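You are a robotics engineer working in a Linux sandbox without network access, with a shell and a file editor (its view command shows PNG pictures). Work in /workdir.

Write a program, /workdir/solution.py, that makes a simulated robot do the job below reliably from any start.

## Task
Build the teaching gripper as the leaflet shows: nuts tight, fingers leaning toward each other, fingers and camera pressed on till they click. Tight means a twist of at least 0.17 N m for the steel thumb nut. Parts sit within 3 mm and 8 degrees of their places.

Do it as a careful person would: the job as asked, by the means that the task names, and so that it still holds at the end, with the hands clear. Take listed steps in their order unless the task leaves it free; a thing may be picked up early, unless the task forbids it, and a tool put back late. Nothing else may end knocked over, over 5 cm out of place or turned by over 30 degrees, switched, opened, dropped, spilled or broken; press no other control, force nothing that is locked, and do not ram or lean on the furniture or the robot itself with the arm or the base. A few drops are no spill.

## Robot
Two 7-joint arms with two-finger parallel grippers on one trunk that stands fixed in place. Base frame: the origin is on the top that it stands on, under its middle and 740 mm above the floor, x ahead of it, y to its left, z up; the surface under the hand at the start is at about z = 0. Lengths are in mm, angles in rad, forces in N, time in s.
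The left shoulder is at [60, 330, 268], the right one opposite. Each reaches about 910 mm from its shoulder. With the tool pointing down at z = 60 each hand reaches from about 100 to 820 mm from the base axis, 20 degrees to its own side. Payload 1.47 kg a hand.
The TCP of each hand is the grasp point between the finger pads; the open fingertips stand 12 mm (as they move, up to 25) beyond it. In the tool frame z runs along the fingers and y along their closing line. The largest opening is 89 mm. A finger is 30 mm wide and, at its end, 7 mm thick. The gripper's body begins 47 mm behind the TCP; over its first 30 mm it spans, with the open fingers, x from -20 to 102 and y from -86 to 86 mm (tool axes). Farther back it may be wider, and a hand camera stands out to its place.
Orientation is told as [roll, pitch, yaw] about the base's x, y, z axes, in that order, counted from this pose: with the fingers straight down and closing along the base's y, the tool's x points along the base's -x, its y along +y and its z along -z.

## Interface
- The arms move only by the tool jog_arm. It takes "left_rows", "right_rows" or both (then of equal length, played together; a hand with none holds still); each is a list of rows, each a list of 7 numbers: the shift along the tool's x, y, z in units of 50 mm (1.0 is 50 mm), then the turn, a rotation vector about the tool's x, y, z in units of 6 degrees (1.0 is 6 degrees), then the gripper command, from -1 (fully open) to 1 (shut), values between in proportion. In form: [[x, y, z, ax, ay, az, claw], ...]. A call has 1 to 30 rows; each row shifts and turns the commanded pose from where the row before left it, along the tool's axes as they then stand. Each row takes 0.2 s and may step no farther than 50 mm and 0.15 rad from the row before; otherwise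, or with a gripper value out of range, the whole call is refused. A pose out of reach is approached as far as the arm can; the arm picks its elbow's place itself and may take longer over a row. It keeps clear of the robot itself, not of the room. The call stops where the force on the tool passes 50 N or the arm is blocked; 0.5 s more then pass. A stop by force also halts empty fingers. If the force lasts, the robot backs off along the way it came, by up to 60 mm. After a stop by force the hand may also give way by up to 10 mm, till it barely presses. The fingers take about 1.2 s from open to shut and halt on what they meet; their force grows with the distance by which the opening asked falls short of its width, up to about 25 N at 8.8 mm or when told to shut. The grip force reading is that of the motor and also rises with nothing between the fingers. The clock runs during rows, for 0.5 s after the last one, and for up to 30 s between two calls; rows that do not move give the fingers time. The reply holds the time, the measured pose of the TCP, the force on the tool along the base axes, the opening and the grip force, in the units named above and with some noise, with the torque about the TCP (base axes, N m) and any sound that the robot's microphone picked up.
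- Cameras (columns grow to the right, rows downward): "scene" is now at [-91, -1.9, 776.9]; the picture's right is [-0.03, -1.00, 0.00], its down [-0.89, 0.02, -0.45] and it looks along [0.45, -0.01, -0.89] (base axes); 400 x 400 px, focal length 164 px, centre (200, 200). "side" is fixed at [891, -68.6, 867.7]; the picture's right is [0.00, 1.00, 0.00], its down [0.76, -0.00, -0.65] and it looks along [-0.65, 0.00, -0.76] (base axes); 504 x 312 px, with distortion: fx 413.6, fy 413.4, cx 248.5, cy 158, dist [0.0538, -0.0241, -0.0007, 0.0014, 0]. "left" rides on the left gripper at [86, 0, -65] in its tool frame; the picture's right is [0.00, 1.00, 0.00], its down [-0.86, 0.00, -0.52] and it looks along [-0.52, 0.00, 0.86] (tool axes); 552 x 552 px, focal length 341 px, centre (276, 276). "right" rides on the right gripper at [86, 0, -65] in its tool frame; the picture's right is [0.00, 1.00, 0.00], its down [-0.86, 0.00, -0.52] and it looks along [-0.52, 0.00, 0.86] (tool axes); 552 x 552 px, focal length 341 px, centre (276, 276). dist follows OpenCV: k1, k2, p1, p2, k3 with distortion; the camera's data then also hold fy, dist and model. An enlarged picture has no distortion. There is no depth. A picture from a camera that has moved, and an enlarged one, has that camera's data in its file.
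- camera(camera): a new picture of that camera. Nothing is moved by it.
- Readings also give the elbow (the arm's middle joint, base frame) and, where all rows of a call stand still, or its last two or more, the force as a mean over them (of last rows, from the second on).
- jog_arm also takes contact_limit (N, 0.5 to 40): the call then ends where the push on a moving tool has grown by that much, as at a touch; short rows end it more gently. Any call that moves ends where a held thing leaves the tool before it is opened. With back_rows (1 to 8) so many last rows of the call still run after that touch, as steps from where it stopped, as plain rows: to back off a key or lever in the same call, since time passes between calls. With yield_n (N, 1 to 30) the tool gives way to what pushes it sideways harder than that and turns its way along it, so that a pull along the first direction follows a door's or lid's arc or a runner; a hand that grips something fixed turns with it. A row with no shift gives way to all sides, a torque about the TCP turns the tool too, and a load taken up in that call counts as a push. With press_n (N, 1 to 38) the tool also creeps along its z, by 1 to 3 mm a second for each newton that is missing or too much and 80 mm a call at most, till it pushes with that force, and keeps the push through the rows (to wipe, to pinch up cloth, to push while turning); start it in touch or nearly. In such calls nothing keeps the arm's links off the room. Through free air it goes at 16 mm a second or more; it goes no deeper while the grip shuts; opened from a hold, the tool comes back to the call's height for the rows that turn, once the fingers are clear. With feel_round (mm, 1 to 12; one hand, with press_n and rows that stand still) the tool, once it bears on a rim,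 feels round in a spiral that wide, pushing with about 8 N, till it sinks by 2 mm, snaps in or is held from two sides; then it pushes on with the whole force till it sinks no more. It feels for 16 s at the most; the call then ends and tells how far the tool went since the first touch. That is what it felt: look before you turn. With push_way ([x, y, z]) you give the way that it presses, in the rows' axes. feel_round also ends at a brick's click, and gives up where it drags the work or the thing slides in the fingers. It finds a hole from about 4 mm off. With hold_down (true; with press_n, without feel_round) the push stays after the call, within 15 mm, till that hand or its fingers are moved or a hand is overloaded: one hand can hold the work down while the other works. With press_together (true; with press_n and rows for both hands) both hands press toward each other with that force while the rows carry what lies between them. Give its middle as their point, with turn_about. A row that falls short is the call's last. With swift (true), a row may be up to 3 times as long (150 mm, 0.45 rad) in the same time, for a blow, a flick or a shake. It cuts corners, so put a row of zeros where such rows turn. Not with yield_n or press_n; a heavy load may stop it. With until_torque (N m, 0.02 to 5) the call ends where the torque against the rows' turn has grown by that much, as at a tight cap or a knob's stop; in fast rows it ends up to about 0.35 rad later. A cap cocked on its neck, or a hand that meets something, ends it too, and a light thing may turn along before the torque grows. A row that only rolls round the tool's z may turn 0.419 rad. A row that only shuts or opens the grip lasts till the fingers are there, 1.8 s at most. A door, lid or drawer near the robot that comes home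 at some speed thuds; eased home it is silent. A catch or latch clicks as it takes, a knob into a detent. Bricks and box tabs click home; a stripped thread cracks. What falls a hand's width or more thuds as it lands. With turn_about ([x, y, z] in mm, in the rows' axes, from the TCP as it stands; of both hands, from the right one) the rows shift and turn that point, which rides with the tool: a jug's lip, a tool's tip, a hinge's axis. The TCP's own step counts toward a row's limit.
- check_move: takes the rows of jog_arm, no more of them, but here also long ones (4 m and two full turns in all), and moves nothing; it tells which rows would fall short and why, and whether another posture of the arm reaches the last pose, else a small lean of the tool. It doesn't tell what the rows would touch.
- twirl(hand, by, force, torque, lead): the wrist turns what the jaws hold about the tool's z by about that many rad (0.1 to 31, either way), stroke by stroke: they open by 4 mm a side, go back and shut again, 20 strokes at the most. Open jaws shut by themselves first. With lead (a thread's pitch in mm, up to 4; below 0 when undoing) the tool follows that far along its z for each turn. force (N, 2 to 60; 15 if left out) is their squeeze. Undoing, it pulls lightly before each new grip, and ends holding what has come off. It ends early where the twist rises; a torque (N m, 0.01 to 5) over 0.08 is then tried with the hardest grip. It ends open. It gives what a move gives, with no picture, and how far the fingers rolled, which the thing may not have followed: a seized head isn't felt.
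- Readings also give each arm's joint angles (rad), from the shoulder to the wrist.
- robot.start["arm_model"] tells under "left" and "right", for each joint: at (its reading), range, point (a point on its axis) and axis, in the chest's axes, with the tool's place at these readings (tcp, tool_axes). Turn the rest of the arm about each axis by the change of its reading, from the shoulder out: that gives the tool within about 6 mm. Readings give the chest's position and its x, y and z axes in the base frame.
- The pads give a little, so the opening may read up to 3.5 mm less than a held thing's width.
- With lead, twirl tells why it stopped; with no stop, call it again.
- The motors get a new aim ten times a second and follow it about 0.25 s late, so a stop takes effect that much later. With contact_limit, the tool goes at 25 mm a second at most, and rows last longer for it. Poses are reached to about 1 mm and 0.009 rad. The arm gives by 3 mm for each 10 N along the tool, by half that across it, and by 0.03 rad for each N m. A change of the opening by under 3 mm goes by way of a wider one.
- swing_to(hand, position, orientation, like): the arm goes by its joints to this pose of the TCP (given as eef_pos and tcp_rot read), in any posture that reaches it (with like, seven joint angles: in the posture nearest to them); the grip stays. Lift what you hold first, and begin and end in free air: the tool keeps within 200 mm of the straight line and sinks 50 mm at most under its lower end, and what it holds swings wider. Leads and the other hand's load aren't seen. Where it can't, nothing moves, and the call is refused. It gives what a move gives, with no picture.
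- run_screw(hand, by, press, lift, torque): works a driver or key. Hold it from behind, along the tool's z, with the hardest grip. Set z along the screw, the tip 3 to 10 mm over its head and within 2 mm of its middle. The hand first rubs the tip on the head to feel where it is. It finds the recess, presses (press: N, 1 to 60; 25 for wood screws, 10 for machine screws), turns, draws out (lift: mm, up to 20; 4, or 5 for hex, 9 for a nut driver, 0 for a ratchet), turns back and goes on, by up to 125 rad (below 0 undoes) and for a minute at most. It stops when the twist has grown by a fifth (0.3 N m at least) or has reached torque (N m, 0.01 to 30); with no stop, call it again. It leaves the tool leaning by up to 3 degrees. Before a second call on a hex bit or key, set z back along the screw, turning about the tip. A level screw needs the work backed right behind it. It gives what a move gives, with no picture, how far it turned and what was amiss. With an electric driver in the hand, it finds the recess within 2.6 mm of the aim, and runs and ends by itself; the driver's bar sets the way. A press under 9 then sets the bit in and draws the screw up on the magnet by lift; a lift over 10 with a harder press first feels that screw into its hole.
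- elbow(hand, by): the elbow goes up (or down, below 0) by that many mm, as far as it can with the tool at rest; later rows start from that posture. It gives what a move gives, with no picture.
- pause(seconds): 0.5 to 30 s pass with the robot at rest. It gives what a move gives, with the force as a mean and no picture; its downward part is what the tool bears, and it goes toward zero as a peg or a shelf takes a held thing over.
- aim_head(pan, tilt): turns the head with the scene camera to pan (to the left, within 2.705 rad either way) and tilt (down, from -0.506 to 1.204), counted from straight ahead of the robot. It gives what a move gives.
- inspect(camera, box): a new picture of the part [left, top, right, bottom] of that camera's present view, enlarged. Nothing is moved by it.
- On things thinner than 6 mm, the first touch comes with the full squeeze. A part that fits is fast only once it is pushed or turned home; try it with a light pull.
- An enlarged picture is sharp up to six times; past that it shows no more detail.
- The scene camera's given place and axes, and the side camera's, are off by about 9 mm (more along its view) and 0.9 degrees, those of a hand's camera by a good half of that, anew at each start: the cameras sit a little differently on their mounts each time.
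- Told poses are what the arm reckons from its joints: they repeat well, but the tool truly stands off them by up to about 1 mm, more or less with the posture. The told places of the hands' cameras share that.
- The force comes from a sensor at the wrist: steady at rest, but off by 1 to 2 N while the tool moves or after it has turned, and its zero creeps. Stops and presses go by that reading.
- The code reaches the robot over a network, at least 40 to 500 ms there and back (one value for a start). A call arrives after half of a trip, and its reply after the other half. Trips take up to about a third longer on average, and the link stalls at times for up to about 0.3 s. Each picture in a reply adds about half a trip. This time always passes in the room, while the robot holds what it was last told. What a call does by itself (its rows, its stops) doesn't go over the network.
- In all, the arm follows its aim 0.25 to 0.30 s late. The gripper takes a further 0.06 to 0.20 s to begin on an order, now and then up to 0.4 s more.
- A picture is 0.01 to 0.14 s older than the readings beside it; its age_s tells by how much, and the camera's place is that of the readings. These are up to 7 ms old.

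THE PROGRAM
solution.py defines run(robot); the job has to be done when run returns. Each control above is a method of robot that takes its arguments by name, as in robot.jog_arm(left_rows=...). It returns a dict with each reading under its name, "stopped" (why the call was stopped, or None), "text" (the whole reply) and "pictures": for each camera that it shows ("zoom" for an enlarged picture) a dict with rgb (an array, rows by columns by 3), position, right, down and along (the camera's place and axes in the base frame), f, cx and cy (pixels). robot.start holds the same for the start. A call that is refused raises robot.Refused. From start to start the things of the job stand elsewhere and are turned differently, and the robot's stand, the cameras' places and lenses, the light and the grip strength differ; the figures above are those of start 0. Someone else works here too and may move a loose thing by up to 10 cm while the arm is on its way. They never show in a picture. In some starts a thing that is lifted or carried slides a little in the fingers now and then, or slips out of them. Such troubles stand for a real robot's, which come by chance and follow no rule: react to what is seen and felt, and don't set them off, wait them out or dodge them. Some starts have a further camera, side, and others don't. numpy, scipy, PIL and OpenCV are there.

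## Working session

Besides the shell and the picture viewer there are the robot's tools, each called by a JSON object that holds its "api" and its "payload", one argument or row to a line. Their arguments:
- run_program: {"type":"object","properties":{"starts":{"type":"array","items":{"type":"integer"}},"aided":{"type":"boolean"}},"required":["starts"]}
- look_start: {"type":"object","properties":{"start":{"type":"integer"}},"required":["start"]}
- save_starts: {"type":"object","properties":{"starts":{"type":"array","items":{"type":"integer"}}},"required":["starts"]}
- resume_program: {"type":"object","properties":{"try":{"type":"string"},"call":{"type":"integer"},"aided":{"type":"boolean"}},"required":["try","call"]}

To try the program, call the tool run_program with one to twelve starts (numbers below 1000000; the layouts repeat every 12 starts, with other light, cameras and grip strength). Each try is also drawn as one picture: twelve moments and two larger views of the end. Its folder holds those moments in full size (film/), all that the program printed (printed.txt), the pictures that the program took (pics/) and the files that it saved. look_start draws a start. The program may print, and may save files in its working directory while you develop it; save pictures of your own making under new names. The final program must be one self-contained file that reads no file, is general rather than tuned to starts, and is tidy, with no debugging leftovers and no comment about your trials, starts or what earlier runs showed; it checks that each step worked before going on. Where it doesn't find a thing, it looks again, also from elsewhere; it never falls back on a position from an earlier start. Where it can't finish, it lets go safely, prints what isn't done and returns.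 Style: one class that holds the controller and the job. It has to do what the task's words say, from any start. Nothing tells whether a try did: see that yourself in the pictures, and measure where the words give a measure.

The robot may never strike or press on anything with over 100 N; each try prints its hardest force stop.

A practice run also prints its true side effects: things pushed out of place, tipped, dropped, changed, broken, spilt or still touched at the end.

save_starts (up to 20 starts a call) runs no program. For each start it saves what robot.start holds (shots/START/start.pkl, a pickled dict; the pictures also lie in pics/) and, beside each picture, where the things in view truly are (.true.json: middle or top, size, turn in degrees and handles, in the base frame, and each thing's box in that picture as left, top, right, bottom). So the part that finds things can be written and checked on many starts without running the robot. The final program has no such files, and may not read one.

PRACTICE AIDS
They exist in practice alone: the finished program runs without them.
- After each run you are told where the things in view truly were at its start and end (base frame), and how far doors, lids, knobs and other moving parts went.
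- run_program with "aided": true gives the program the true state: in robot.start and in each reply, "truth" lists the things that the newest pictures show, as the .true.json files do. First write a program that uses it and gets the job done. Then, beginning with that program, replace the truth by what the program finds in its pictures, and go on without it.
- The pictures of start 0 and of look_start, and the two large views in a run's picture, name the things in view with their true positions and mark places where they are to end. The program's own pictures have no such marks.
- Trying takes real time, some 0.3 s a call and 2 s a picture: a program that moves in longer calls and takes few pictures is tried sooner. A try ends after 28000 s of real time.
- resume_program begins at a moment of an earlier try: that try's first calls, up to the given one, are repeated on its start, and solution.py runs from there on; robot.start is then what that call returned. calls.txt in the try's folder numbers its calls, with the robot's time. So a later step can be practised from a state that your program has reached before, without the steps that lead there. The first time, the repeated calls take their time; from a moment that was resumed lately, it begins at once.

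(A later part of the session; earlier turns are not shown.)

```bash
cd /workdir/dev; cat wrap.py mk.py an.py sec.sh x_scatter.py ed.py lib.py t_plan.py
```

```text
# ================= dev wrapper =================
import warnings as _w; _w.filterwarnings("ignore", "Gimbal")
import pickle as _pk, time as _tm, traceback as _tb, base64 as _b64, zlib as _zl, re as _re, sys as _sys
np.set_printoptions(precision=2, suppress=True, linewidth=220)
_LOG = []
_N = {"call": 0, "fit": 0, "depth": 0}
def _log(*a):
    with open("log.txt", "a") as f:
        print("  " * _N["depth"] + " ".join(map(str, a)), file=f)
def _show(T):
    return "[" + " ".join("%.1f" % v for v in np.r_[T[:3, 3], Rotation.from_matrix(T[:3, :3]).as_euler("xyz") / DEG]) + "]"
def _fmt(v):
    if isinstance(v, np.ndarray) and v.shape == (4, 4): return _show(v)
    if isinstance(v, np.ndarray): return str(v) if v.size < 10 else "arr"
    if isinstance(v, View): return "view"
    if isinstance(v, Shape): return _name(v)
    if isinstance(v, Plan): return "Plan(%.1f %s g%s w%.0f pick%s place%s)" % (v.cost, v.hand, _show(v.grasp.pose), v.grasp.width, _show(v.pick), _show(v.place))
    if isinstance(v, Step): return v.name
    if isinstance(v, Fit): return "Fit(%s sc %.2f seen %.2f n %d)" % (_show(v.pose), v.score, v.seen, v.count)
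    if isinstance(v, (tuple, list)): return "(" + ", ".join(map(_fmt, v)) + ")" if len(v) < 8 else "list%d" % len(v)
    if isinstance(v, dict): return "{" + ",".join(map(str, v)) + "}"
    if isinstance(v, float): return "%.2f" % v
    return str(v)[:60]
def _name(shape):
    return next((k for k, s in {**SHAPES, "POLE": POLE, "COLUMN": COLUMN}.items() if s is shape), "other")
class _Proxy:
    def __init__(self, robot):
        self._r = robot; self.start = robot.start; self.Refused = robot.Refused; self.b = None
    def __getattr__(self, name):
        def f(**kw):
            _N["call"] += 1
            short = {k: (len(v) if k.endswith("rows") else np.round(v, 2).tolist() if isinstance(v, list) else v) for k, v in kw.items() if k not in ("position", "orientation", "hand")}
            if name == "jog_arm" and "HOOK" in globals(): kw = HOOK(self.b, kw)
            try:
                r = getattr(self._r, name)(**kw)
            except self._r.Refused as e:
                _log("#%d" % _N["call"], name, short, "REFUSED", e); raise
            h = self.b.hand
            if name == "check_move":
                if h + " hand would fall short" in r: _log("#%d" % _N["call"], "SHORT of", short, r["text"][:260])
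                return r
            line = ""
            if h + "_eef_pos" in r:
                line = "t%.0f %s %s F%s M%s op %.1f gf %.1f" % (r["time"], r[h + "_eef_pos"], (np.array(r[h + "_tcp_rot"]) / DEG).round(1), r.get(h + "_mean force", r[h + "_wrist_force"]), r[h + "_moment"], r[h + "_opening"], r[h + "_grasp_force"])
                extra = [l for l in r["text"].split("\n") if l and not _re.match(r"(time|left_|right_|chest |head pan|left joints allow|right joints allow|stopped)", l)]
                line += " " + " | ".join(extra) + ("  STOP:" + _re.sub(r"; the commanded pose.*|stopped in |\(\w+ hand\)", "", str(r["stopped"])).replace("the force on the tool changed by as much as was asked", "touch") if r["stopped"] else "")
            _log("#%d" % _N["call"], name, " ".join("%s=%s" % kv for kv in short.items()), line)
            if r.get("truth"):
                with open("truth.txt", "a") as f: print(_N["call"], [(t["name"], t.get("centre"), t.get("yaw"), t.get("tilt")) for t in r["truth"]], file=f)
            if r.get("truth") and name in ("inspect",) and kw["camera"] != "scene":
                _log("     truth", [(t["name"].split()[-1], t.get("centre"), t.get("yaw"), t.get("tilt")) for t in r["truth"] if "centre" in t and np.linalg.norm(np.array(t["centre"][:2]) - self.b.told()[:2, 3]) < 45])
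            return r
        return f
_QUIET = set("told opening joints assembly bodies own_bodies seat call play jog look looking_at room_along way_up is_at lost_load others missing swing nearest viewpoints set_opening use sight rows_through reaches route urgency fits_at free_spot raise_elbow note feel_round height force camera fixed_bodies".split())
def _trace(name, fn):
    def g(self, *a, **k):
        if name in ("do_step", "search") or name in globals().get("SAVE_AT", ()):
            with open("state_%04d.pkl" % _N["call"], "wb") as f: _pk.dump(_freeze({k: v for k, v in vars(self).items() if k not in ("robot", "state")}), f)
        _log(">" + name, *map(_fmt, a), *["%s=%s" % (x, _fmt(y)) for x, y in k.items()])
        _N["depth"] += 1; t = _tm.process_time()
        try: r = fn(self, *a, **k)
        finally: _N["depth"] -= 1
        t = _tm.process_time() - t
        if not (name in ("travel", "park", "still_holds") and r) and (r is not None or t > 3): _log("<" + name, _fmt(r), "cpu %.0f" % t if t > 3 else "")
        if name == "travel" and r:
            q = best_posture(self.arms[self.hand], self.aim)[0]
            if q is None or np.abs(q - self.joints())[3:].max() > 0.5: _log("POSTURE", self.joints(), q)
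        if name in ("survey", "prepare", "search"): _log("LOOSE", [(t.kind, *middle_of(t)[:2].round().astype(int).tolist()) for t in self.loose])
        return r
    return g
def _freeze(v):
    if isinstance(v, Shape): return ("@shape", next(k for k, s in {**SHAPES, "POLE": POLE, "COLUMN": COLUMN}.items() if s is v))
    if isinstance(v, tuple) and hasattr(v, "_fields"): return ("@nt", type(v).__name__, [_freeze(x) for x in v])
    if isinstance(v, (list, tuple)): return ("@" + type(v).__name__, [_freeze(x) for x in v])
    if isinstance(v, dict): return {k: np.zeros((len(x), 1)) if k == "rgb" else _freeze(x) for k, x in v.items()}
    return v
def _thaw(v):
    if isinstance(v, tuple):
        if v[0] == "@shape": return {**SHAPES, "POLE": POLE, "COLUMN": COLUMN}[v[1]]
        if v[0] == "@nt": return globals()[v[1]](*map(_thaw, v[2]))
        return (list if v[0] == "@list" else tuple)(map(_thaw, v[1]))
    if isinstance(v, dict): return {k: _thaw(x) for k, x in v.items()}
    return v
for _k, _f in list(vars(Builder).items()):
    if callable(_f) and not _k.startswith("_") and _k not in _QUIET: setattr(Builder, _k, _trace(_k, _f))
_fit_pose = fit_pose
def fit_pose(shape, T, views, spread, reach, others=(), expected=None):
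    fit = _fit_pose(shape, T, views, spread, reach, others, expected)
    fr = _sys._getframe(1)
    while fr.f_code.co_name.startswith("<"): fr = fr.f_back
    who = fr.f_code.co_name
    if "self" in fr.f_locals and who not in ("review", "find_leaflet", "sight"): _save(who, shape, T, views, others, fit)
    return fit
def _pack(v): return dict(png=cv2.imencode(".png", v.rgb)[1], camera=v.camera, f=v.f, centre=v.centre, at=v.hand[0][1] if v.hand else None)
def _wrapfit(name, unpack):
    fn = globals()[name]
    def g(*a):
        t = _tm.process_time(); fit = fn(*a)
        kind, T, views, others = unpack(*a)
        if name == "find_tumbled": _log("CANDS", _fmt(fit))
        _save(name, SHAPES[kind], T, views, others, (fit[0] if fit else Fit(T, 0, 0, 0, 0)) if isinstance(fit, list) else fit)
        if _tm.process_time() - t > 5: _log("cpu", round(_tm.process_time() - t))
        return fit
    globals()[name] = g
_wrapfit("held_fit", lambda k, T, p, v: (k, T, [v], []))
_wrapfit("any_way_up", lambda *a: a)
_wrapfit("find_tumbled", lambda k, v, f, b, p: (k, pose(*p), v, f + b))
_sight = Builder.sight
def _sighted(self, step, view=None, height=0.0):
    view = view or self.look(at=apply(self.seat(step), SHAPES[step.kind].middle), size=2 * radius_of(SHAPES[step.kind]) + 60)
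    T = raised(self.seat(step, 0), height); fit = _sight(self, step, view, height)
    _save("sight", SHAPES[step.kind], T, [view], self.bodies(but=step.name), fit or Fit(T, 0, 0, 0, 0))
    return fit
Builder.sight = _sighted
def _save(who, shape, T, views, others, fit):
        b = _N["b"]; _N["fit"] += 1
        d = difference(fit.pose, T)
        _log("FIT%d" % _N["fit"], who, _name(shape), _fmt(fit), "moved", d[:3], d[3:] / DEG)
        v = views[0]
        with open("fit_%03d_%s_%s.pkl" % (_N["fit"], who, _name(shape)), "wb") as f:
            _pk.dump(dict(kind=_name(shape), T=T, fit=fit.pose, views=list(map(_pack, views)),
                          hand=b.told(), opening=b.opening(), mount=b.mounts[b.hand], held=tuple(b.held) if b.held else None,
                          others=[(_name(s), P) for s, P in others if _name(s) != "other"]), f)
def run(robot):
    p = _Proxy(robot)
    try:
        if RESUME:
            b = Builder.__new__(Builder)
            vars(b).update(_thaw(_pk.loads(_zl.decompress(_b64.b64decode(RESUME[1])))))
            b.robot, b.state = p, dict(robot.start); _N["call"] = RESUME[0]
        else:
            b = Builder(p)
        p.b = _N["b"] = b
        print("undone:", MAIN(b) if "MAIN" in globals() else b.build())
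        print("built", len(b.built), "t", b.state["time"], "calls", _N["call"], "cpu %.0f" % _tm.process_time())
    except Exception:
        _log(_tb.format_exc()); print(_tb.format_exc()[-600:])
"""mk.py [final] | [extra.py] [state.pkl]"""
import sys,glob,base64,zlib,re
src=''.join(open(f).read() for f in sorted(glob.glob('/workdir/dev/p[0-9]_*.py')))
if 'final' not in sys.argv:
    res=None
    for a in sys.argv[1:]:
        if a.endswith('.pkl'): res=(int(re.search(r'state_(\d+)',a)[1]),base64.b64encode(zlib.compress(open(a,'rb').read())).decode())
    src+=open('/workdir/dev/wrap.py').read()+'\nRESUME = %r\n'%(res,)
    for a in sys.argv[1:]:
        if a.endswith('.py'): src+=open(a).read()
compile(src,'solution.py','exec')
open('/workdir/solution.py','w').write(src)
"""an.py glob : anomalies per run"""
import sys,glob,re
for d in sorted(glob.glob('/workdir/runs/'+sys.argv[1]),key=lambda d:int(d.split('start')[1])):
    out=[]; step=''; last=''; call='0'; ev={}
    for l in open(d+'/log.txt'):
        l=l.strip(); e=None
        m=re.match(r'#(\d+)',l)
        if m: call=m[1]
        if l.startswith('>do_step'): step=l[9:].replace(' ','')+'@'+call
        if 'REFUSED' in l: e='refused'
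        elif 'SHORT of' in l: e='short'
        elif l.startswith('POSTURE'): e='posture'
        elif l.startswith('INJECT'): e='INJECT#'+call
        elif 'swing_to' in l: e='swing'
        elif 'out of reach' in l: e='outofreach#'+call
        elif 'STOP:' in l and not re.search('touch$|torque asked|it sank and bears',l): e='STOP#'+call+l.split('STOP:')[1][:70]
        elif 'press_n' in l: e='feel'
        elif ' elbow by' in l: e=None
        elif re.match(r'<\w+ False',l): e=l.split()[0][1:]+'!'
        elif l.startswith(('>search','>set_down','>recover')): e=l.split()[0][1:]+'#'+call
        elif l.startswith('<plan (None'): e='noplan'
        elif l.startswith('Traceback'): e='CRASH'
        elif l.startswith('FIT') and 'calibrate' not in l:
            sc,seen=map(float,re.search(r'sc (\S+) seen (\S+)',l).groups()); mv=[float(x) for x in re.findall(r'-?\d+\.\d*(?:e.\d+)?',l.split('moved')[1])]
            if sc<.5 or max(map(abs,mv[:3]))>2.5: e='%s:%s sc%.2f seen%.2f mv%.1f'%(l.split()[0],l.split()[1],sc,seen,max(map(abs,mv[:3])))
        m=re.search(r'heard: ([a-z, ]*)',l)
        if m and not (m[1].strip()=='snap' and step[:3] in('fin','cam')): ev.setdefault(step,[]).append('heard '+m[1].strip()+'#'+call)
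        if e: ev.setdefault(step,[]).append(e)
    print('==',d.split('/')[-1],'feel:',' '.join(k.split('@')[0] for k,v in ev.items() if v==['feel']))
    for k,v in ev.items():
        if v!=['feel']: print('  ',k,'; '.join(f'{e} x{v.count(e)}' if v.count(e)>1 else e for e in dict.fromkeys(v))[:int(sys.argv[2]) if len(sys.argv)>2 else 420])
#!/bin/bash
# sec.sh run "start regex" "end regex" [width]
sed -E 's/(left|right) joints allow a turn about the tool.s z of: \[[^]]*\]//; s/jog_arm (left|right)_rows=/j/' /workdir/runs/$1/log.txt | awk -v a="$2" -v b="$3" '$0~a{p=1; print; next} p&&$0~b{p=0} p' | grep -v "inspect\|>travel\|>review\|>still\|>park\|camera camera" | sed 's/^ *//' | cut -c1-${4:-220}

_S = {"rng": None, "left": {"spacer": 1, "nut": 2, "finger": 2, "tip": 2, "camera": 1}, "armed": False}
_pick = Builder.pick
def _pick2(b, thing, plan, wide):
    if not _pick(b, thing, plan, wide): return False
    if not _S["armed"]: return True
    _S["armed"] = False
    if _S["rng"] is None: _S["rng"] = np.random.default_rng(int(abs(b.mounts["left"][0, 3]) * 1e6) % 99991)
    rng, back = _S["rng"], b.aim
    for _ in range(8):
        T = raised(back, rng.uniform(0, 30)) @ pose(pitch=rng.choice([-1, 1]) * rng.uniform(25, 55) * DEG, roll=rng.uniform(-25, 25) * DEG)
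        if b.room_along([T], skin_of(b.bodies())) > 8 and b.reaches(T): b.jog(T); break
    _log("INJECT", b.held.kind, _show(b.aim))
    b.set_opening(b.width + 8); b.jog(back); b.set_opening(0)
    return b.still_holds()
Builder.pick = _pick2
def MAIN(b):
    if not b.bases and not b.prepare(): return "prepare"
    bad = []
    for step in STEPS:
        if step.name in b.built: continue
        _S["armed"] = _S["left"].get(step.kind, 0) > 0
        _S["left"][step.kind] = _S["left"].get(step.kind, 0) - 1
        if step.support in bad or not b.do_step(step):
            bad.append(step.name)
            if step.kind in ("pinion", "rack", "cover"): return bad
    return bad or b.centre_fingers()
class F:
    def __init__(s,f): s.f=f; s.s=open('/workdir/dev/'+f).read()
    def __enter__(s): return s
    def __exit__(s,t,*a):
        if t is None: open('/workdir/dev/'+s.f,'w').write(s.s)
    def sub(s,a,b,all=False):
        assert a in s.s,a
        assert all or s.s.count(a)==1,('ambiguous',a)
        s.s=s.s.replace(a,b)
    def between(s,a,b,new):
        i=s.s.index(a); j=s.s.index(b,i+1) if b else len(s.s); s.s=s.s[:i]+new+s.s[j:]
import glob,pickle,sys,os
os.environ["OMP_NUM_THREADS"]="1"; os.environ["OPENBLAS_NUM_THREADS"]="1"
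for _f in sorted(glob.glob('/workdir/dev/p[0-9]_*.py')): exec(compile(open(_f).read(),_f,'exec'))
sys.path.insert(0,'/workdir/dev')
from sheet import sheet
np.set_printoptions(precision=3,suppress=True,linewidth=200)
NOM=np.eye(4); NOM[:3,:3]=np.array([[0,1,0],[-.8557,0,-.5175],[-.5175,0,.8557]]).T; NOM[:3,:3]=Rotation.from_matrix(NOM[:3,:3]).as_matrix(); NOM[:3,3]=86,0,-65
def load(g): return [pickle.load(open(f,'rb')) for f in sorted(glob.glob('/workdir/runs/'+g))]
def toolT(d,key='tool'):
    T=np.eye(4); T[:3,3],T[:3,:3]=d[key]; return T
def camT(d):
    T=np.eye(4); T[:3,3]=d['position']; T[:3,:3]=Rotation.from_matrix(np.c_[d['right'],d['down'],d['along']]).as_matrix(); return T
def draw(view,items,others=(),k=1):
    im=cv2.resize(view.rgb,None,fx=k,fy=k,interpolation=cv2.INTER_CUBIC)
    for sh,T in items:
        p,t,rim,_=visible_edges(sh,T,view,others)
        for (u,v),r in zip((project(view,apply(T,p))+.5)*k-.5,rim):
            cv2.circle(im,(int(round(u)),int(round(v))),1 if k>1 or view.f>700 else 0,(0,255,0) if r else (255,0,255),-1)
    return im
def tri(views,pix):
    A=np.zeros((3,3)); b=np.zeros(3)
    for v,p in zip(views,pix):
        d=unit(v.camera[:3,:3]@np.r_[(np.array(p)-v.centre)/v.f,1]); M=np.eye(3)-np.outer(d,d); A+=M; b+=M@v.camera[:3,3]
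    X=np.linalg.solve(A,b); return X
def show(T): return np.r_[T[:3,3],Rotation.from_matrix(T[:3,:3]).as_euler('xyz')/DEG].round(2)
def thaw(v):
    if isinstance(v, tuple):
        if v[0] == "@shape": return {**SHAPES, "POLE": POLE, "COLUMN": COLUMN}[v[1]]
        if v[0] == "@nt": return globals()[v[1]](*map(thaw, v[2]))
        return (list if v[0] == "@list" else tuple)(map(thaw, v[1]))
    if isinstance(v, dict): return {k: thaw(x) for k, x in v.items()}
    return v
def builder(run,call):
    b=Builder.__new__(Builder); vars(b).update(thaw(pickle.load(open('/workdir/runs/%s/state_%04d.pkl'%(run,call),'rb')))); return b
from lib import *
import time
C=pickle.load(open('cal.pkl','rb'))
NAMES={'brass pinion':'pinion','spacer':'spacer','toothed rack':'rack','gripper finger':'finger','slotted cover':'cover','rubber tip':'tip','steel thumb nut':'nut','wrist camera':'camera'}
def true_things(truth):
    out=[]
    for t in truth:
        if t['name'] in NAMES:
            k=NAMES[t['name']]; m=SHAPES[k].middle
            T=pose(*t['centre'][:2],t['foot_top_z'][0],(t['yaw']+90)*DEG)@pose(-m[0],-m[1])
            if not any(o.kind==k and np.linalg.norm(o.pose[:3,3]-T[:3,3])<5 for o in out): out.append(Thing(k,T))
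    return out
class R: pass
def builder(s):
    r=R(); r.start=pickle.load(open(f'/workdir/shots/{s}/start.pkl','rb'))
    b=Builder(r)
    b.bases={h:C[s][h][1] for h in SIDES}
    b.furniture.append((SHAPES['easel'],C[s]['leaflet']))
    b.loose=true_things(C[s]['truth'])
    cams={0:(397,94,79),1:(343,214,81),2:(411,84,61),3:(454,89,98),5:(350,159,78),6:(338,191,116),7:(384,107,96),8:(346,8,63),9:(394,99,87),10:(278,155,111),11:(369,204,63)}
    if s in cams: b.loose.append(Thing('camera',pose(*cams[s][:2],0,cams[s][2]*DEG)))
    return b
if __name__=='__main__':
  for s in map(int,sys.argv[1:]):
    b=builder(s); print('layout',s,len(b.loose))
    for step in STEPS:
        for k in range(3):
            t=time.time()
            things=[t for t in b.loose if t.kind==step.kind]
            if not things: print('none',step.name); break
            thing=max(things,key=lambda thing: distance([body_of(thing)], skin_of(b.bodies(but=thing))))
            plan,direct=b.plan(thing,step,SIDES)
            b.loose=[o for o in b.loose if o is not thing]
            if plan is None: print('  NO PLAN',step.name,middle_of(thing).round()); break
            if plan.cost>5.5 or not direct or time.time()-t>5: print('  %-9s'%step.name,middle_of(thing)[:2].round(),direct,plan.hand,'cost %.1f grasp %.1f'%(plan.cost,plan.grasp.cost),plan.grasp.width,plan.grasp.opening,show(plan.pick)[2:].round(),show(plan.place)[3:].round(),'%.1fs'%(time.time()-t))
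            if direct: break
            b.loose.append(Thing(thing.kind,plan.place@inverse(plan.grasp.pose)))
        b.built[step.name]=step
```

```bash
cd /workdir/dev; python an.py '016*' 600; grep -n "<park False" ../runs/016*/log.txt | head -20
```

```text
== 016_start31 feel: rack1 spacer3 spacer4
   spacer1@132 INJECT#147; search#153; short x2; still_holds!; feel
   spacer2@195 FIT34:any_way_up sc0.65 seen1.00 mv13.7; feel
   nut1@344 INJECT#358; search#364; still_holds!; short x3; swing; travel!; pick!; posture x2; search#412
   nut2@466 search#483; INJECT#510; search#516; still_holds!; set_down#541; set_down#574; posture x3
   nut3@630 posture x5; set_down#652; search#676; set_down#703; set_down#736; set_down#768; set_down#799; set_down#832; search#856; FIT114:any_way_up sc0.20 seen0.93 mv15.9; search#889; set_down#917; search#941; set_down#968; search#992; do_step!
   nut4@995 set_down#1021; set_down#1055; set_down#1087; set_down#1118; set_down#1151; set_down#1185; search#1208; set_down#1236; set_down#1269; set_down#1302; set_down#1334; set_down#1366; set_down#1399; search#1422; do_step!
   finger1@1425 INJECT#1443; search#1449; still_holds!
   finger2@1491 INJECT#1517; search#1523; still_holds!; posture
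   tip1@1567 INJECT#1587; search#1593; still_holds!; FIT197:any_way_up sc0.81 seen1.00 mv19.8
   tip2@1633 INJECT#1662; search#1668; still_holds!; FIT207:any_way_up sc0.81 seen1.00 mv17.8; set_down#1699; outofreach#1747
   camera@1748 travel! x27; park! x4; short x20; swing x4; pick! x4; face! x3; refused x3; STOP#1817row 4 : the force on the tool passed its limit at 60 N (the readings a; INJECT#1848; search#1854; still_holds!
== 016_start34 feel: 
   rack1@77 FIT16:held_fit sc0.55 seen0.89 mv13.1; set_down#101; STOP#103row 19 : the force on the tool passed its limit at 50 N (the readings ; FIT17:held_fit sc0.68 seen0.87 mv3.3; place!; FIT18:any_way_up sc0.20 seen0.96 mv39.1; feel
   spacer1@206 INJECT#225; search#231; still_holds!
   spacer2@277 FIT43:any_way_up sc0.79 seen1.00 mv13.2; feel
   spacer3@317 FIT49:any_way_up sc0.88 seen1.00 mv13.2; feel
   nut1@415 INJECT#429; search#435; still_holds!
   nut2@501 INJECT#526; heard thud#527; search#532; still_holds!; set_down#565; set_down#598; posture x4; set_down#631; outofreach#659; pick! x7; outofreach#683; travel! x12; park!; short x31; swing x8; refused; set_down#781; set_down#884; set_down#915; do_step!
   nut3@924 set_down#948; set_down#982; set_down#1016; set_down#1050; pick!; FIT133:any_way_up sc0.68 seen1.00 mv10.4; set_down#1106; set_down#1139; set_down#1172; posture x3
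   nut4@1229 set_down#1254; set_down#1288; set_down#1322; set_down#1355; set_down#1388; FIT172:any_way_up sc0.39 seen1.00 mv15.2; search#1412; FIT176:measure_seat sc0.00 seen0.00 mv0.0; feel
   finger1@1470 INJECT#1488; search#1494; still_holds! x2; STOP#1524row 8 : the held thing left the tool; search#1527; pick!
   finger2@1569 INJECT#1595; search#1601; still_holds!; travel! x2; set_down#1628; short x3; swing; place!; FIT199:any_way_up sc0.18 seen0.91 mv51.7; noplan x22; do_step!
   tip1@1813 INJECT#1827; heard thud#1828; search#1833; still_holds!; FIT213:any_way_up sc0.89 seen1.00 mv23.2; outofreach#1870
   camera@1871 travel! x47; face! x8; park! x4; short x36; swing x5; refused x6; pick! x6; do_step!
== 016_start37 feel: rack1 spacer3
   spacer1@126 INJECT#140; search#146; still_holds!; travel! x2; pick!
   spacer4@281 STOP#305row 7 : the held thing left the tool; travel!; search#308; still_holds!; place!; feel
   nut1@378 INJECT#393; search#399; still_holds!; short x2; refused; travel!; pick!
   nut2@480 INJECT#507; search#513; still_holds! x2; heard thud#556; STOP#556row 13 : the held thing left the tool; travel!; search#559; place!
   nut3@608 posture
   nut4@659 search#659; posture x3; heard thud#688; STOP#688row 12 : the held thing left the tool; travel!; search#691; still_holds!; place!
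   finger1@748 INJECT#766; search#772; still_holds!
   finger2@810 INJECT#837; heard thud#838; search#843; still_holds!; short x3; swing; travel!; pick!; CRASH
== 016_start39 feel: spacer3
   pinion@45 search#45
   rack1@92 FIT14:sight sc0.00 seen0.00 mv0.0
   rack2@116 feel; FIT25:sight sc0.73 seen0.78 mv3.1
   spacer1@149 INJECT#168; search#174; still_holds!; FIT28:any_way_up sc0.88 seen1.00 mv13.3
   spacer2@219 pick!; FIT37:any_way_up sc0.12 seen1.00 mv4.4; FIT38:any_way_up sc0.89 seen1.00 mv12.9; short x6; travel! x2; set_down#283; place!
   spacer4@372 FIT54:any_way_up sc0.86 seen1.00 mv9.5; feel
   nut1@437 INJECT#452; search#458; still_holds!
   nut2@515 posture x7; INJECT#546; search#552; still_holds! x2; outofreach#585; short x5; set_down#590; refused; travel! x3; place! x2; FIT84:any_way_up sc0.36 seen1.00 mv6.3; search#624; FIT85:find_tumbled sc0.87 seen1.00 mv25.9; STOP#682row 4 : the force on the tool passed its limit at 50 N (the readings a; STOP#685row 2 : the force on the tool passed its limit at 50 N (the readings a; set_down#686; STOP#688row 3 : the held thing left the tool; search#691; swing; set_down#734; outofreach#739; outofreach#755; set_down#774; FIT98:any_way_up sc0.02 seen1.00 mv10.4; search#803; FIT99:any_way_up sc0.02 seen
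   nut3@1033 set_down#1063; set_down#1096
   nut4@1154 set_down#1178; set_down#1211; set_down#1242; set_down#1275; set_down#1308; set_down#1342; set_down#1376; set_down#1409; set_down#1440; set_down#1473; set_down#1507; set_down#1540; set_down#1573; set_down#1606; do_step!
   finger1@1615 INJECT#1634; search#1640; still_holds!
   finger2@1682 INJECT#1709; search#1715; still_holds!; set_down#1742; set_down#1776; set_down#1809; set_down#1842; set_down#1875; set_down#1908; set_down#1941; set_down#1974; set_down#2007; set_down#2041; set_down#2074; set_down#2107; set_down#2140; do_step!
   tip1@2149 INJECT#2167; search#2173; still_holds!; set_down#2204; outofreach#2255
   camera@2256 travel! x37; face! x5; park! x4; search#2260; short x35; INJECT#2281; search#2287; still_holds!; STOP#2303row 18 : the arm was blocked (arm near the other arm); swing x8; pick! x4; outofreach#2356; posture; set_down#2367; place!; noplan; FIT281:any_way_up sc0.21 seen0.81 mv11.7; FIT282:any_way_up sc0.85 seen1.00 mv21.0; set_down#2463; refused; do_step!
../runs/016_start31/log.txt:3588:    <park False 
../runs/016_start31/log.txt:3646:    <park False 
../runs/016_start31/log.txt:3691:    <park False 
../runs/016_start31/log.txt:3748:    <park False 
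../runs/016_start34/log.txt:1452:    <park False 
../runs/016_start34/log.txt:3932:    <park False 
../runs/016_start34/log.txt:4025:    <park False 
../runs/016_start34/log.txt:4118:    <park False 
../runs/016_start34/log.txt:4193:    <park False 
../runs/016_start39/log.txt:4507:    <park False 
../runs/016_start39/log.txt:4662:    <park False 
../runs/016_start39/log.txt:4844:    <park False 
../runs/016_start39/log.txt:4907:    <park False 
```

```bash
cd /workdir/dev; ./sec.sh 016_start31 "#1743 " "#1756 " 330 | head -40; echo ......; ./sec.sh 016_start39 "#583 " "#700 " 250 | grep -v "^FIT.*review" | head -120
```

```text
......
#583 j30 t1537 [294.3, -108.2, 188.1] [  0.3 -30.3  60.3] F[-0.4, -0.7, -1.0] M[0.11, -0.05, -0.02] op 24.1 gf 28.0 
#584 j5 t1538 [294.0, -108.1, 121.6] [  0.3 -30.3  60.3] F[-0.5, -0.7, -0.9] M[0.1, -0.06, -0.03] op 24.1 gf 27.8 
#585 elbow by=27.054634060504668 t1539 [294.1, -107.9, 121.9] [  0.2 -30.3  60.3] F[-0.4, -0.7, -0.9] M[0.09, -0.04, -0.02] op 24.1 gf 28.0 right hand out of reach, approached as far as the arm can: row 1
POSTURE [-2.22  0.6   2.97  3.11  0.47  0.13  2.38] [-0.13 -0.26  0.38  2.79 -1.94 -0.5  -1.85]
#586 j2 t1540 [294.1, -108.0, 121.8] [  0.3 -30.3  60.3] F[-0.34, -0.59, -0.87] M[0.09, -0.04, -0.02] op 24.1 gf 27.9 
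>measure_seat nut 2
truth [('spacer', [304.0, -93.0, 51.0], -57.0, 0), ('nut', [303.0, -93.0, 105.0], 5.0, 1)]
FIT81 measure_seat base Fit([330.0 0.4 44.4 0.0 -0.1 0.2] sc 0.66 seen 0.38 n 456) moved [ 0.06  0.35 -0.12] [-0.    0.03  0.05]
<measure_seat [303.3 -92.7 62.4 0.0 -0.1 0.2] 
>measure_held
truth [('spacer', [304.0, -93.0, 51.0], -57.0, 0), ('nut', [303.0, -93.0, 105.0], 5.0, 1)]
FIT82 held_fit nut Fit([17.8 -0.0 -24.7 -0.1 -0.6 15.0] sc 0.82 seen 0.78 n 133) moved [ 0.29 -0.01  0.06] [ 0.09 -0.29  0.  ]
#589 SHORT of {'right_rows': 1} right hand would fall short: row 1 (row 1: the arm would meet the robot's body; short by 22.0 mm and 0.0 rad; another posture of the arm reaches the last pose)
#590 j2 t1542 [294.1, -108.0, 121.8] [  0.3 -30.3  60.3] F[-0.33, -0.58, -0.9] M[0.09, -0.04, -0.01] op 24.1 gf 28.2 
>set_down [315.0 -180.0 0.0 -0.1 -0.0 75.1]
#591 SHORT of {'right_rows': 29} right hand would fall short: row 28 (row 28: the arm would meet the robot's body; short by 35.0 mm and 0.0 rad; another posture of the arm reaches the last pose)
#592 SHORT of {'right_rows': 29} right hand would fall short: row 28 (row 28: the arm would meet the robot's body; short by 32.0 mm and 0.0 rad; another posture of the arm reaches the last pose)
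#594 j12 t1548 [293.1, -107.7, 340.1] [  0.3 -30.3  60.3] F[-0.5, -0.7, -1.1] M[0.11, -0.06, -0.02] op 24.1 gf 28.2 
#595 swing_to {'like': [0.56, -0.15, -0.05, 2.95, 2.0, 0.27, 0.65]} REFUSED it found no way there; nothing moved
<travel False cpu 3
#596 j2 t1549 [293.1, -107.8, 339.8] [  0.3 -30.3  60.3] F[-0.35, -0.75, -1.11] M[0.13, -0.03, 0.0] op 24.1 gf 28.1 
>measure_held
truth [('spacer', [304.0, -93.0, 51.0], -57.0, 0), ('nut', [302.0, -92.0, 323.0], 5.0, 1)]
FIT83 held_fit nut Fit([17.8 0.0 -24.6 -0.1 -0.7 15.0] sc 0.87 seen 0.78 n 133) moved [-0.03  0.02  0.02] [-0.05 -0.07  0.01]
#598 j30 contact_limit=3 t1556 [293.6, -107.2, 280.5] [  0.3 -30.3  60.3] F[-0.1, -0.2, -0.2] M[0.0, 0.0, 0.0] op 24.1 gf 28.0 
#599 j30 contact_limit=3 t1563 [293.5, -107.7, 221.2] [  0.3 -30.3  60.3] F[-0.1, 0.1, -0.3] M[-0.02, 0.0, -0.01] op 24.1 gf 28.0 
#600 j30 contact_limit=3 t1569 [293.0, -108.1, 162.3] [  0.3 -30.3  60.3] F[-0.1, 0.1, -0.5] M[0.0, -0.01, -0.01] op 24.1 gf 28.0 
#601 j30 contact_limit=3 t1576 [292.7, -108.3, 110.5] [  0.3 -30.3  60.3] F[0.1, -0.1, -0.5] M[0.02, 0.01, 0.01] op 24.1 gf 28.1 
#602 j30 contact_limit=3 t1583 [292.7, -108.2, 110.6] [  0.3 -30.3  60.3] F[-0.1, 0.1, -0.5] M[-0.02, 0.0, -0.01] op 24.1 gf 27.6 
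#603 j11 contact_limit=3 t1585 [292.7, -108.2, 110.6] [  0.3 -30.3  60.3] F[0.2, -0.1, -0.5] M[0.01, 0.03, 0.02] op 24.1 gf 28.1 
>let_go
#604 j3 t1587 [292.7, -108.2, 110.6] [  0.3 -30.3  60.3] F[-0.01, -0.01, -0.07] M[0.01, 0.0, 0.0] op 32.8 gf 0.0 
#605 j7 t1589 [274.2, -141.2, 175.7] [  0.2 -30.4  60.3] F[-0.1, 0.2, 0.1] M[-0.04, -0.01, -0.02] op 32.8 gf 0.0 
<set_down None cpu 3
<place False cpu 5
>fetch nut 2 0
>plan (nut, [301.4 -92.7 86.0 0.1 -0.7 75.4]) nut 2 {left,right}
<plan (Plan(1.4 right g[0.0 0.0 28.3 0.0 0.0 0.0] w24 pick[301.3 -93.0 114.3 -0.1 0.7 -104.6] place[303.1 -93.0 90.8 0.0 0.1 -134.9]), True) cpu 7
>face (nut, [301.4 -92.7 86.0 0.1 -0.7 75.4]) 214.67 [301.3 -93.0 114.3 -0.1 0.7 -104.6]
#607 j30 t1605 [288.6, -102.7, 155.1] [ 16.4 -28.  176.9] F[-0.4, -1.0, -0.6] M[0.08, 0.01, -0.06] op 32.8 gf 0.1 
#608 j24 t1610 [301.0, -93.5, 203.8] [  -0.1    0.6 -104.5] F[-0.4, -0.5, 0.3] M[0.04, -0.05, 0.0] op 32.8 gf 0.1 
#609 elbow by=21.82042167739462 t1611 [301.0, -93.6, 203.6] [  -0.1    0.6 -104.5] F[0.0, -0.4, 0.1] M[0.05, 0.0, 0.0] op 32.8 gf 0.0 
<face True 
>examine (nut, [301.4 -92.7 86.0 0.1 -0.7 75.4])
>face (nut, [301.4 -92.7 86.0 0.1 -0.7 75.4]) 184.67 unlike=()
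#612 j30 t1621 [267.9, -103.3, 303.8] [   0.     5.2 -150.2] F[0.0, -0.5, 0.3] M[0.04, 0.0, 0.0] op 32.8 gf 0.1 
#613 j8 t1623 [268.8, -103.5, 203.6] [   0.     5.2 -150.3] F[0.0, -0.4, 0.4] M[0.02, 0.02, 0.0] op 32.8 gf 0.0 
<face True 
truth [('spacer', [304.0, -93.0, 51.0], -57.0, 0), ('nut', [303.0, -93.0, 77.0], 12.0, 0)]
>face (nut, [301.4 -92.7 86.0 0.1 -0.7 75.4]) 184.67 unlike=(view)
#616 j30 t1631 [300.9, -92.4, 303.6] [-11.1 -22.6 -22.1] F[-0.3, -0.2, -0.3] M[0.03, -0.05, 0.02] op 32.8 gf 0.0 
#617 j14 t1635 [285.9, -99.5, 208.5] [ -0.2 -19.9   0.2] F[-0.2, -0.2, 0.1] M[0.06, -0.03, 0.02] op 32.8 gf 0.0 
#618 elbow by=49.10868951736899 t1636 [285.8, -99.7, 208.3] [ -0.3 -19.8   0.3] F[-0.2, -0.1, 0.0] M[0.06, -0.04, 0.01] op 32.8 gf 0.1 
<face True 
truth [('spacer', [304.0, -93.0, 51.0], -57.0, 0), ('nut', [303.0, -93.0, 77.0], 12.0, 0)]
>face (nut, [301.4 -92.7 86.0 0.1 -0.7 75.4]) 184.67 unlike=(view, view)
#621 j30 t1644 [268.3, -115.0, 139.5] [  -4.3  -30.3 -120.6] F[-0.3, -0.6, -0.5] M[0.04, 0.01, -0.02] op 32.8 gf 0.0 
#622 j30 t1651 [308.4, -108.9, 338.8] [  0.1 -20.   90.2] F[-0.1, -0.3, -0.2] M[0.03, 0.0, -0.01] op 32.8 gf 0.1 
#623 j7 t1653 [307.9, -108.5, 207.0] [  0.  -19.9  90.2] F[0.2, -0.2, -0.3] M[0.03, 0.04, 0.0] op 32.8 gf 0.1 
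<face True 
truth [('spacer', [304.0, -93.0, 51.0], -57.0, 0), ('nut', [303.0, -93.0, 77.0], 12.0, 0)]
FIT84 any_way_up nut Fit([302.4 -93.2 79.7 5.7 3.9 74.7] sc 0.36 seen 1.00 n 467) moved [ 0.98 -0.48 -6.31] [-3.02  6.6  -0.89]
<examine None cpu 8
>search nut [301.37 -92.77  93.96]
>look_about nut [301.37 -92.77  93.96]
>face (spacer, [301.4 -92.8 94.0 0.0 0.0 0.0]) 290 unlike=()
#626 j30 t1665 [344.1, -86.2, 308.2] [  -0.1   -7.9 -180. ] F[0.0, -0.7, -0.4] M[0.05, 0.02, -0.02] op 32.8 gf 0.0 
#627 j7 t1667 [344.2, -86.1, 307.8] [ -0.1  -8.  179.9] F[-0.15, -0.63, -0.41] M[0.08, 0.0, -0.03] op 32.8 gf 0.2 
<face True 
truth [('spacer', [304.0, -93.0, 51.0], -57.0, 0), ('spacer', [357.0, -94.0, 51.0], -107.0, 0), ('nut', [303.0, -93.0, 77.0], 12.0, 0), ('nut', [357.0, -93.0, 71.0], -124.0, 0)]
>face (spacer, [301.4 -92.8 94.0 0.0 0.0 0.0]) 290 unlike=(view)
#631 j30 t1675 [225.2, -57.0, 293.6] [ -0.2 -20.  -30. ] F[-0.16, -0.58, -0.27] M[0.06, -0.04, 0.02] op 32.8 gf 0.0 
#632 j5 t1677 [225.2, -57.0, 293.6] [ -0.2 -20.  -30.1] F[-0.22, -0.48, -0.33] M[0.03, -0.04, 0.01] op 32.8 gf 0.1 
<face True 
truth []
>face (spacer, [301.4 -92.8 94.0 0.0 0.0 0.0]) 290 unlike=(view, view)
#636 j30 t1685 [245.8, -192.3, 142.6] [ 43.6  -7.9 177.1] F[-0.2, -1.1, -0.3] M[0.05, 0.0, -0.01] op 32.8 gf 0.1 
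#637 j30 t1692 [266.1, -169.5, 293.8] [  0.1 -20.1  59.9] F[0.0, -0.1, 0.0] M[0.01, -0.01, 0.0] op 32.8 gf 0.1 
#638 j1 t1693 [266.1, -169.5, 293.8] [  0.1 -20.1  59.9] F[-0.1, -0.15, 0.05] M[0.03, -0.03, 0.0] op 32.8 gf 0.1 
#639 elbow by=30.007095303167944 t1694 [266.0, -169.5, 293.7] [  0.1 -20.1  59.9] F[-0.2, -0.1, -0.3] M[0.03, -0.04, 0.01] op 32.8 gf 0.0 
<face True 
truth []
CANDS (Fit([302.8 -93.0 68.1 0.2 -0.0 52.6] sc 0.87 seen 1.00 n 463))
FIT85 find_tumbled nut Fit([302.8 -93.0 68.1 0.2 -0.0 52.6] sc 0.87 seen 1.00 n 463) moved [  1.42  -0.21 -25.89] [ 0.18  0.04 52.62]
cpu 7
>examine (nut, [302.8 -93.0 68.1 0.2 -0.0 52.6])
>face (nut, [302.8 -93.0 68.1 0.2 -0.0 52.6]) 184.67 unlike=()
#643 j30 t1710 [274.5, -131.4, 175.2] [   8.4   -1.2 -163.3] F[0.0, -0.8, 0.1] M[0.07, 0.01, 0.0] op 32.8 gf 0.1 
#644 j11 t1712 [269.2, -104.6, 185.5] [   0.2    5.  -149.9] F[-0.1, -0.8, 0.4] M[0.07, -0.01, 0.01] op 32.8 gf 0.1 
#645 elbow by=24.795734761082258 t1714 [269.2, -104.5, 185.4] [   0.2    5.  -149.9] F[-0.3, -0.6, 0.3] M[0.06, -0.02, 0.01] op 32.8 gf 0.1 
<face True 
truth [('spacer', [304.0, -93.0, 51.0], -57.0, 0), ('nut', [303.0, -93.0, 77.0], 12.0, 0)]
>face (nut, [302.8 -93.0 68.1 0.2 -0.0 52.6]) 184.67 unlike=(view)
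#648 j30 t1722 [310.2, -117.5, 277.2] [-5.5 -7.8 69.1] F[0.2, -0.1, -0.1] M[0.0, 0.03, 0.01] op 32.8 gf 0.1 
#649 j11 t1724 [301.5, -110.2, 189.8] [  0.3 -20.2  60. ] F[0.0, -0.3, 0.0] M[0.05, -0.01, 0.02] op 32.8 gf 0.2 
POSTURE [-2.07  0.78  2.7   2.87 -0.29  0.68  2.99] [ 0.53 -0.72  0.16  2.86  0.38  0.7   2.5 ]
<face True 
truth [('spacer', [304.0, -93.0, 51.0], -57.0, 0), ('nut', [303.0, -93.0, 77.0], 12.0, 0)]
>face (nut, [302.8 -93.0 68.1 0.2 -0.0 52.6]) 184.67 unlike=(view, view)
#652 j30 t1733 [263.6, -102.8, 123.3] [  17.7  -20.4 -173.2] F[-0.1, -1.1, -0.5] M[0.1, 0.02, -0.05] op 32.8 gf 0.0 
#653 j30 t1739 [285.2, -90.8, 319.8] [  0.  -20.4 -30.1] F[-0.1, -0.7, -0.2] M[0.11, -0.03, 0.05] op 32.8 gf 0.1 
#654 j7 t1741 [285.6, -90.6, 188.8] [  0.  -20.3 -30.1] F[0.1, -0.8, 0.0] M[0.12, -0.01, 0.04] op 32.8 gf 0.0 
#655 elbow by=65.60470673272431 t1743 [285.6, -90.5, 189.3] [ -0.1 -20.3 -30.1] F[-0.1, -0.6, -0.3] M[0.1, -0.04, 0.04] op 32.8 gf 0.0 
<face True 
truth [('spacer', [304.0, -93.0, 51.0], -57.0, 0), ('nut', [303.0, -93.0, 77.0], 12.0, 0)]
FIT86 any_way_up nut Fit([302.5 -92.6 68.3 -0.1 -1.9 144.9] sc 0.64 seen 1.00 n 468) moved [-0.29  0.37  0.24] [ 2.05  0.   92.29]
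<examine (nut, [302.5 -92.6 68.3 -0.1 -1.9 144.9]) cpu 7
<look_about True cpu 20
<search True cpu 20
LOOSE [('nut', 278, -327), ('finger', 498, 283), ('finger', 497, 182), ('camera', 452, 89), ('tip', 246, 96), ('tip', 265, 55), ('nut', 251, -326), ('nut', 303, -93)]
<fetch None cpu 38
>fetch nut 2 0
>plan (nut, [302.5 -92.6 68.3 -0.1 -1.9 144.9]) nut 2 {left,right}
<plan (Plan(1.6 right g[0.0 0.0 28.3 0.0 0.0 0.0] w24 pick[303.2 -93.2 96.6 -0.6 -1.8 159.9] place[303.1 -93.0 90.8 0.0 0.1 -134.9]), True) cpu 5
>face (nut, [302.5 -92.6 68.3 -0.1 -1.9 144.9]) 214.67 [303.2 -93.2 96.6 -0.6 -1.8 159.9]
#658 j30 t1759 [306.3, -95.7, 286.4] [ -0.8  -2.  159.9] F[-0.2, -0.8, -0.1] M[0.07, -0.02, 0.0] op 32.8 gf 0.1 
#659 j8 t1762 [305.3, -95.5, 186.0] [ -0.7  -2.  160. ] F[0.0, -0.9, 0.2] M[0.1, 0.0, 0.0] op 32.8 gf 0.0 
<face True 
>examine (nut, [302.5 -92.6 68.3 -0.1 -1.9 144.9])
>face (nut, [302.5 -92.6 68.3 -0.1 -1.9 144.9]) 184.67 unlike=()
```

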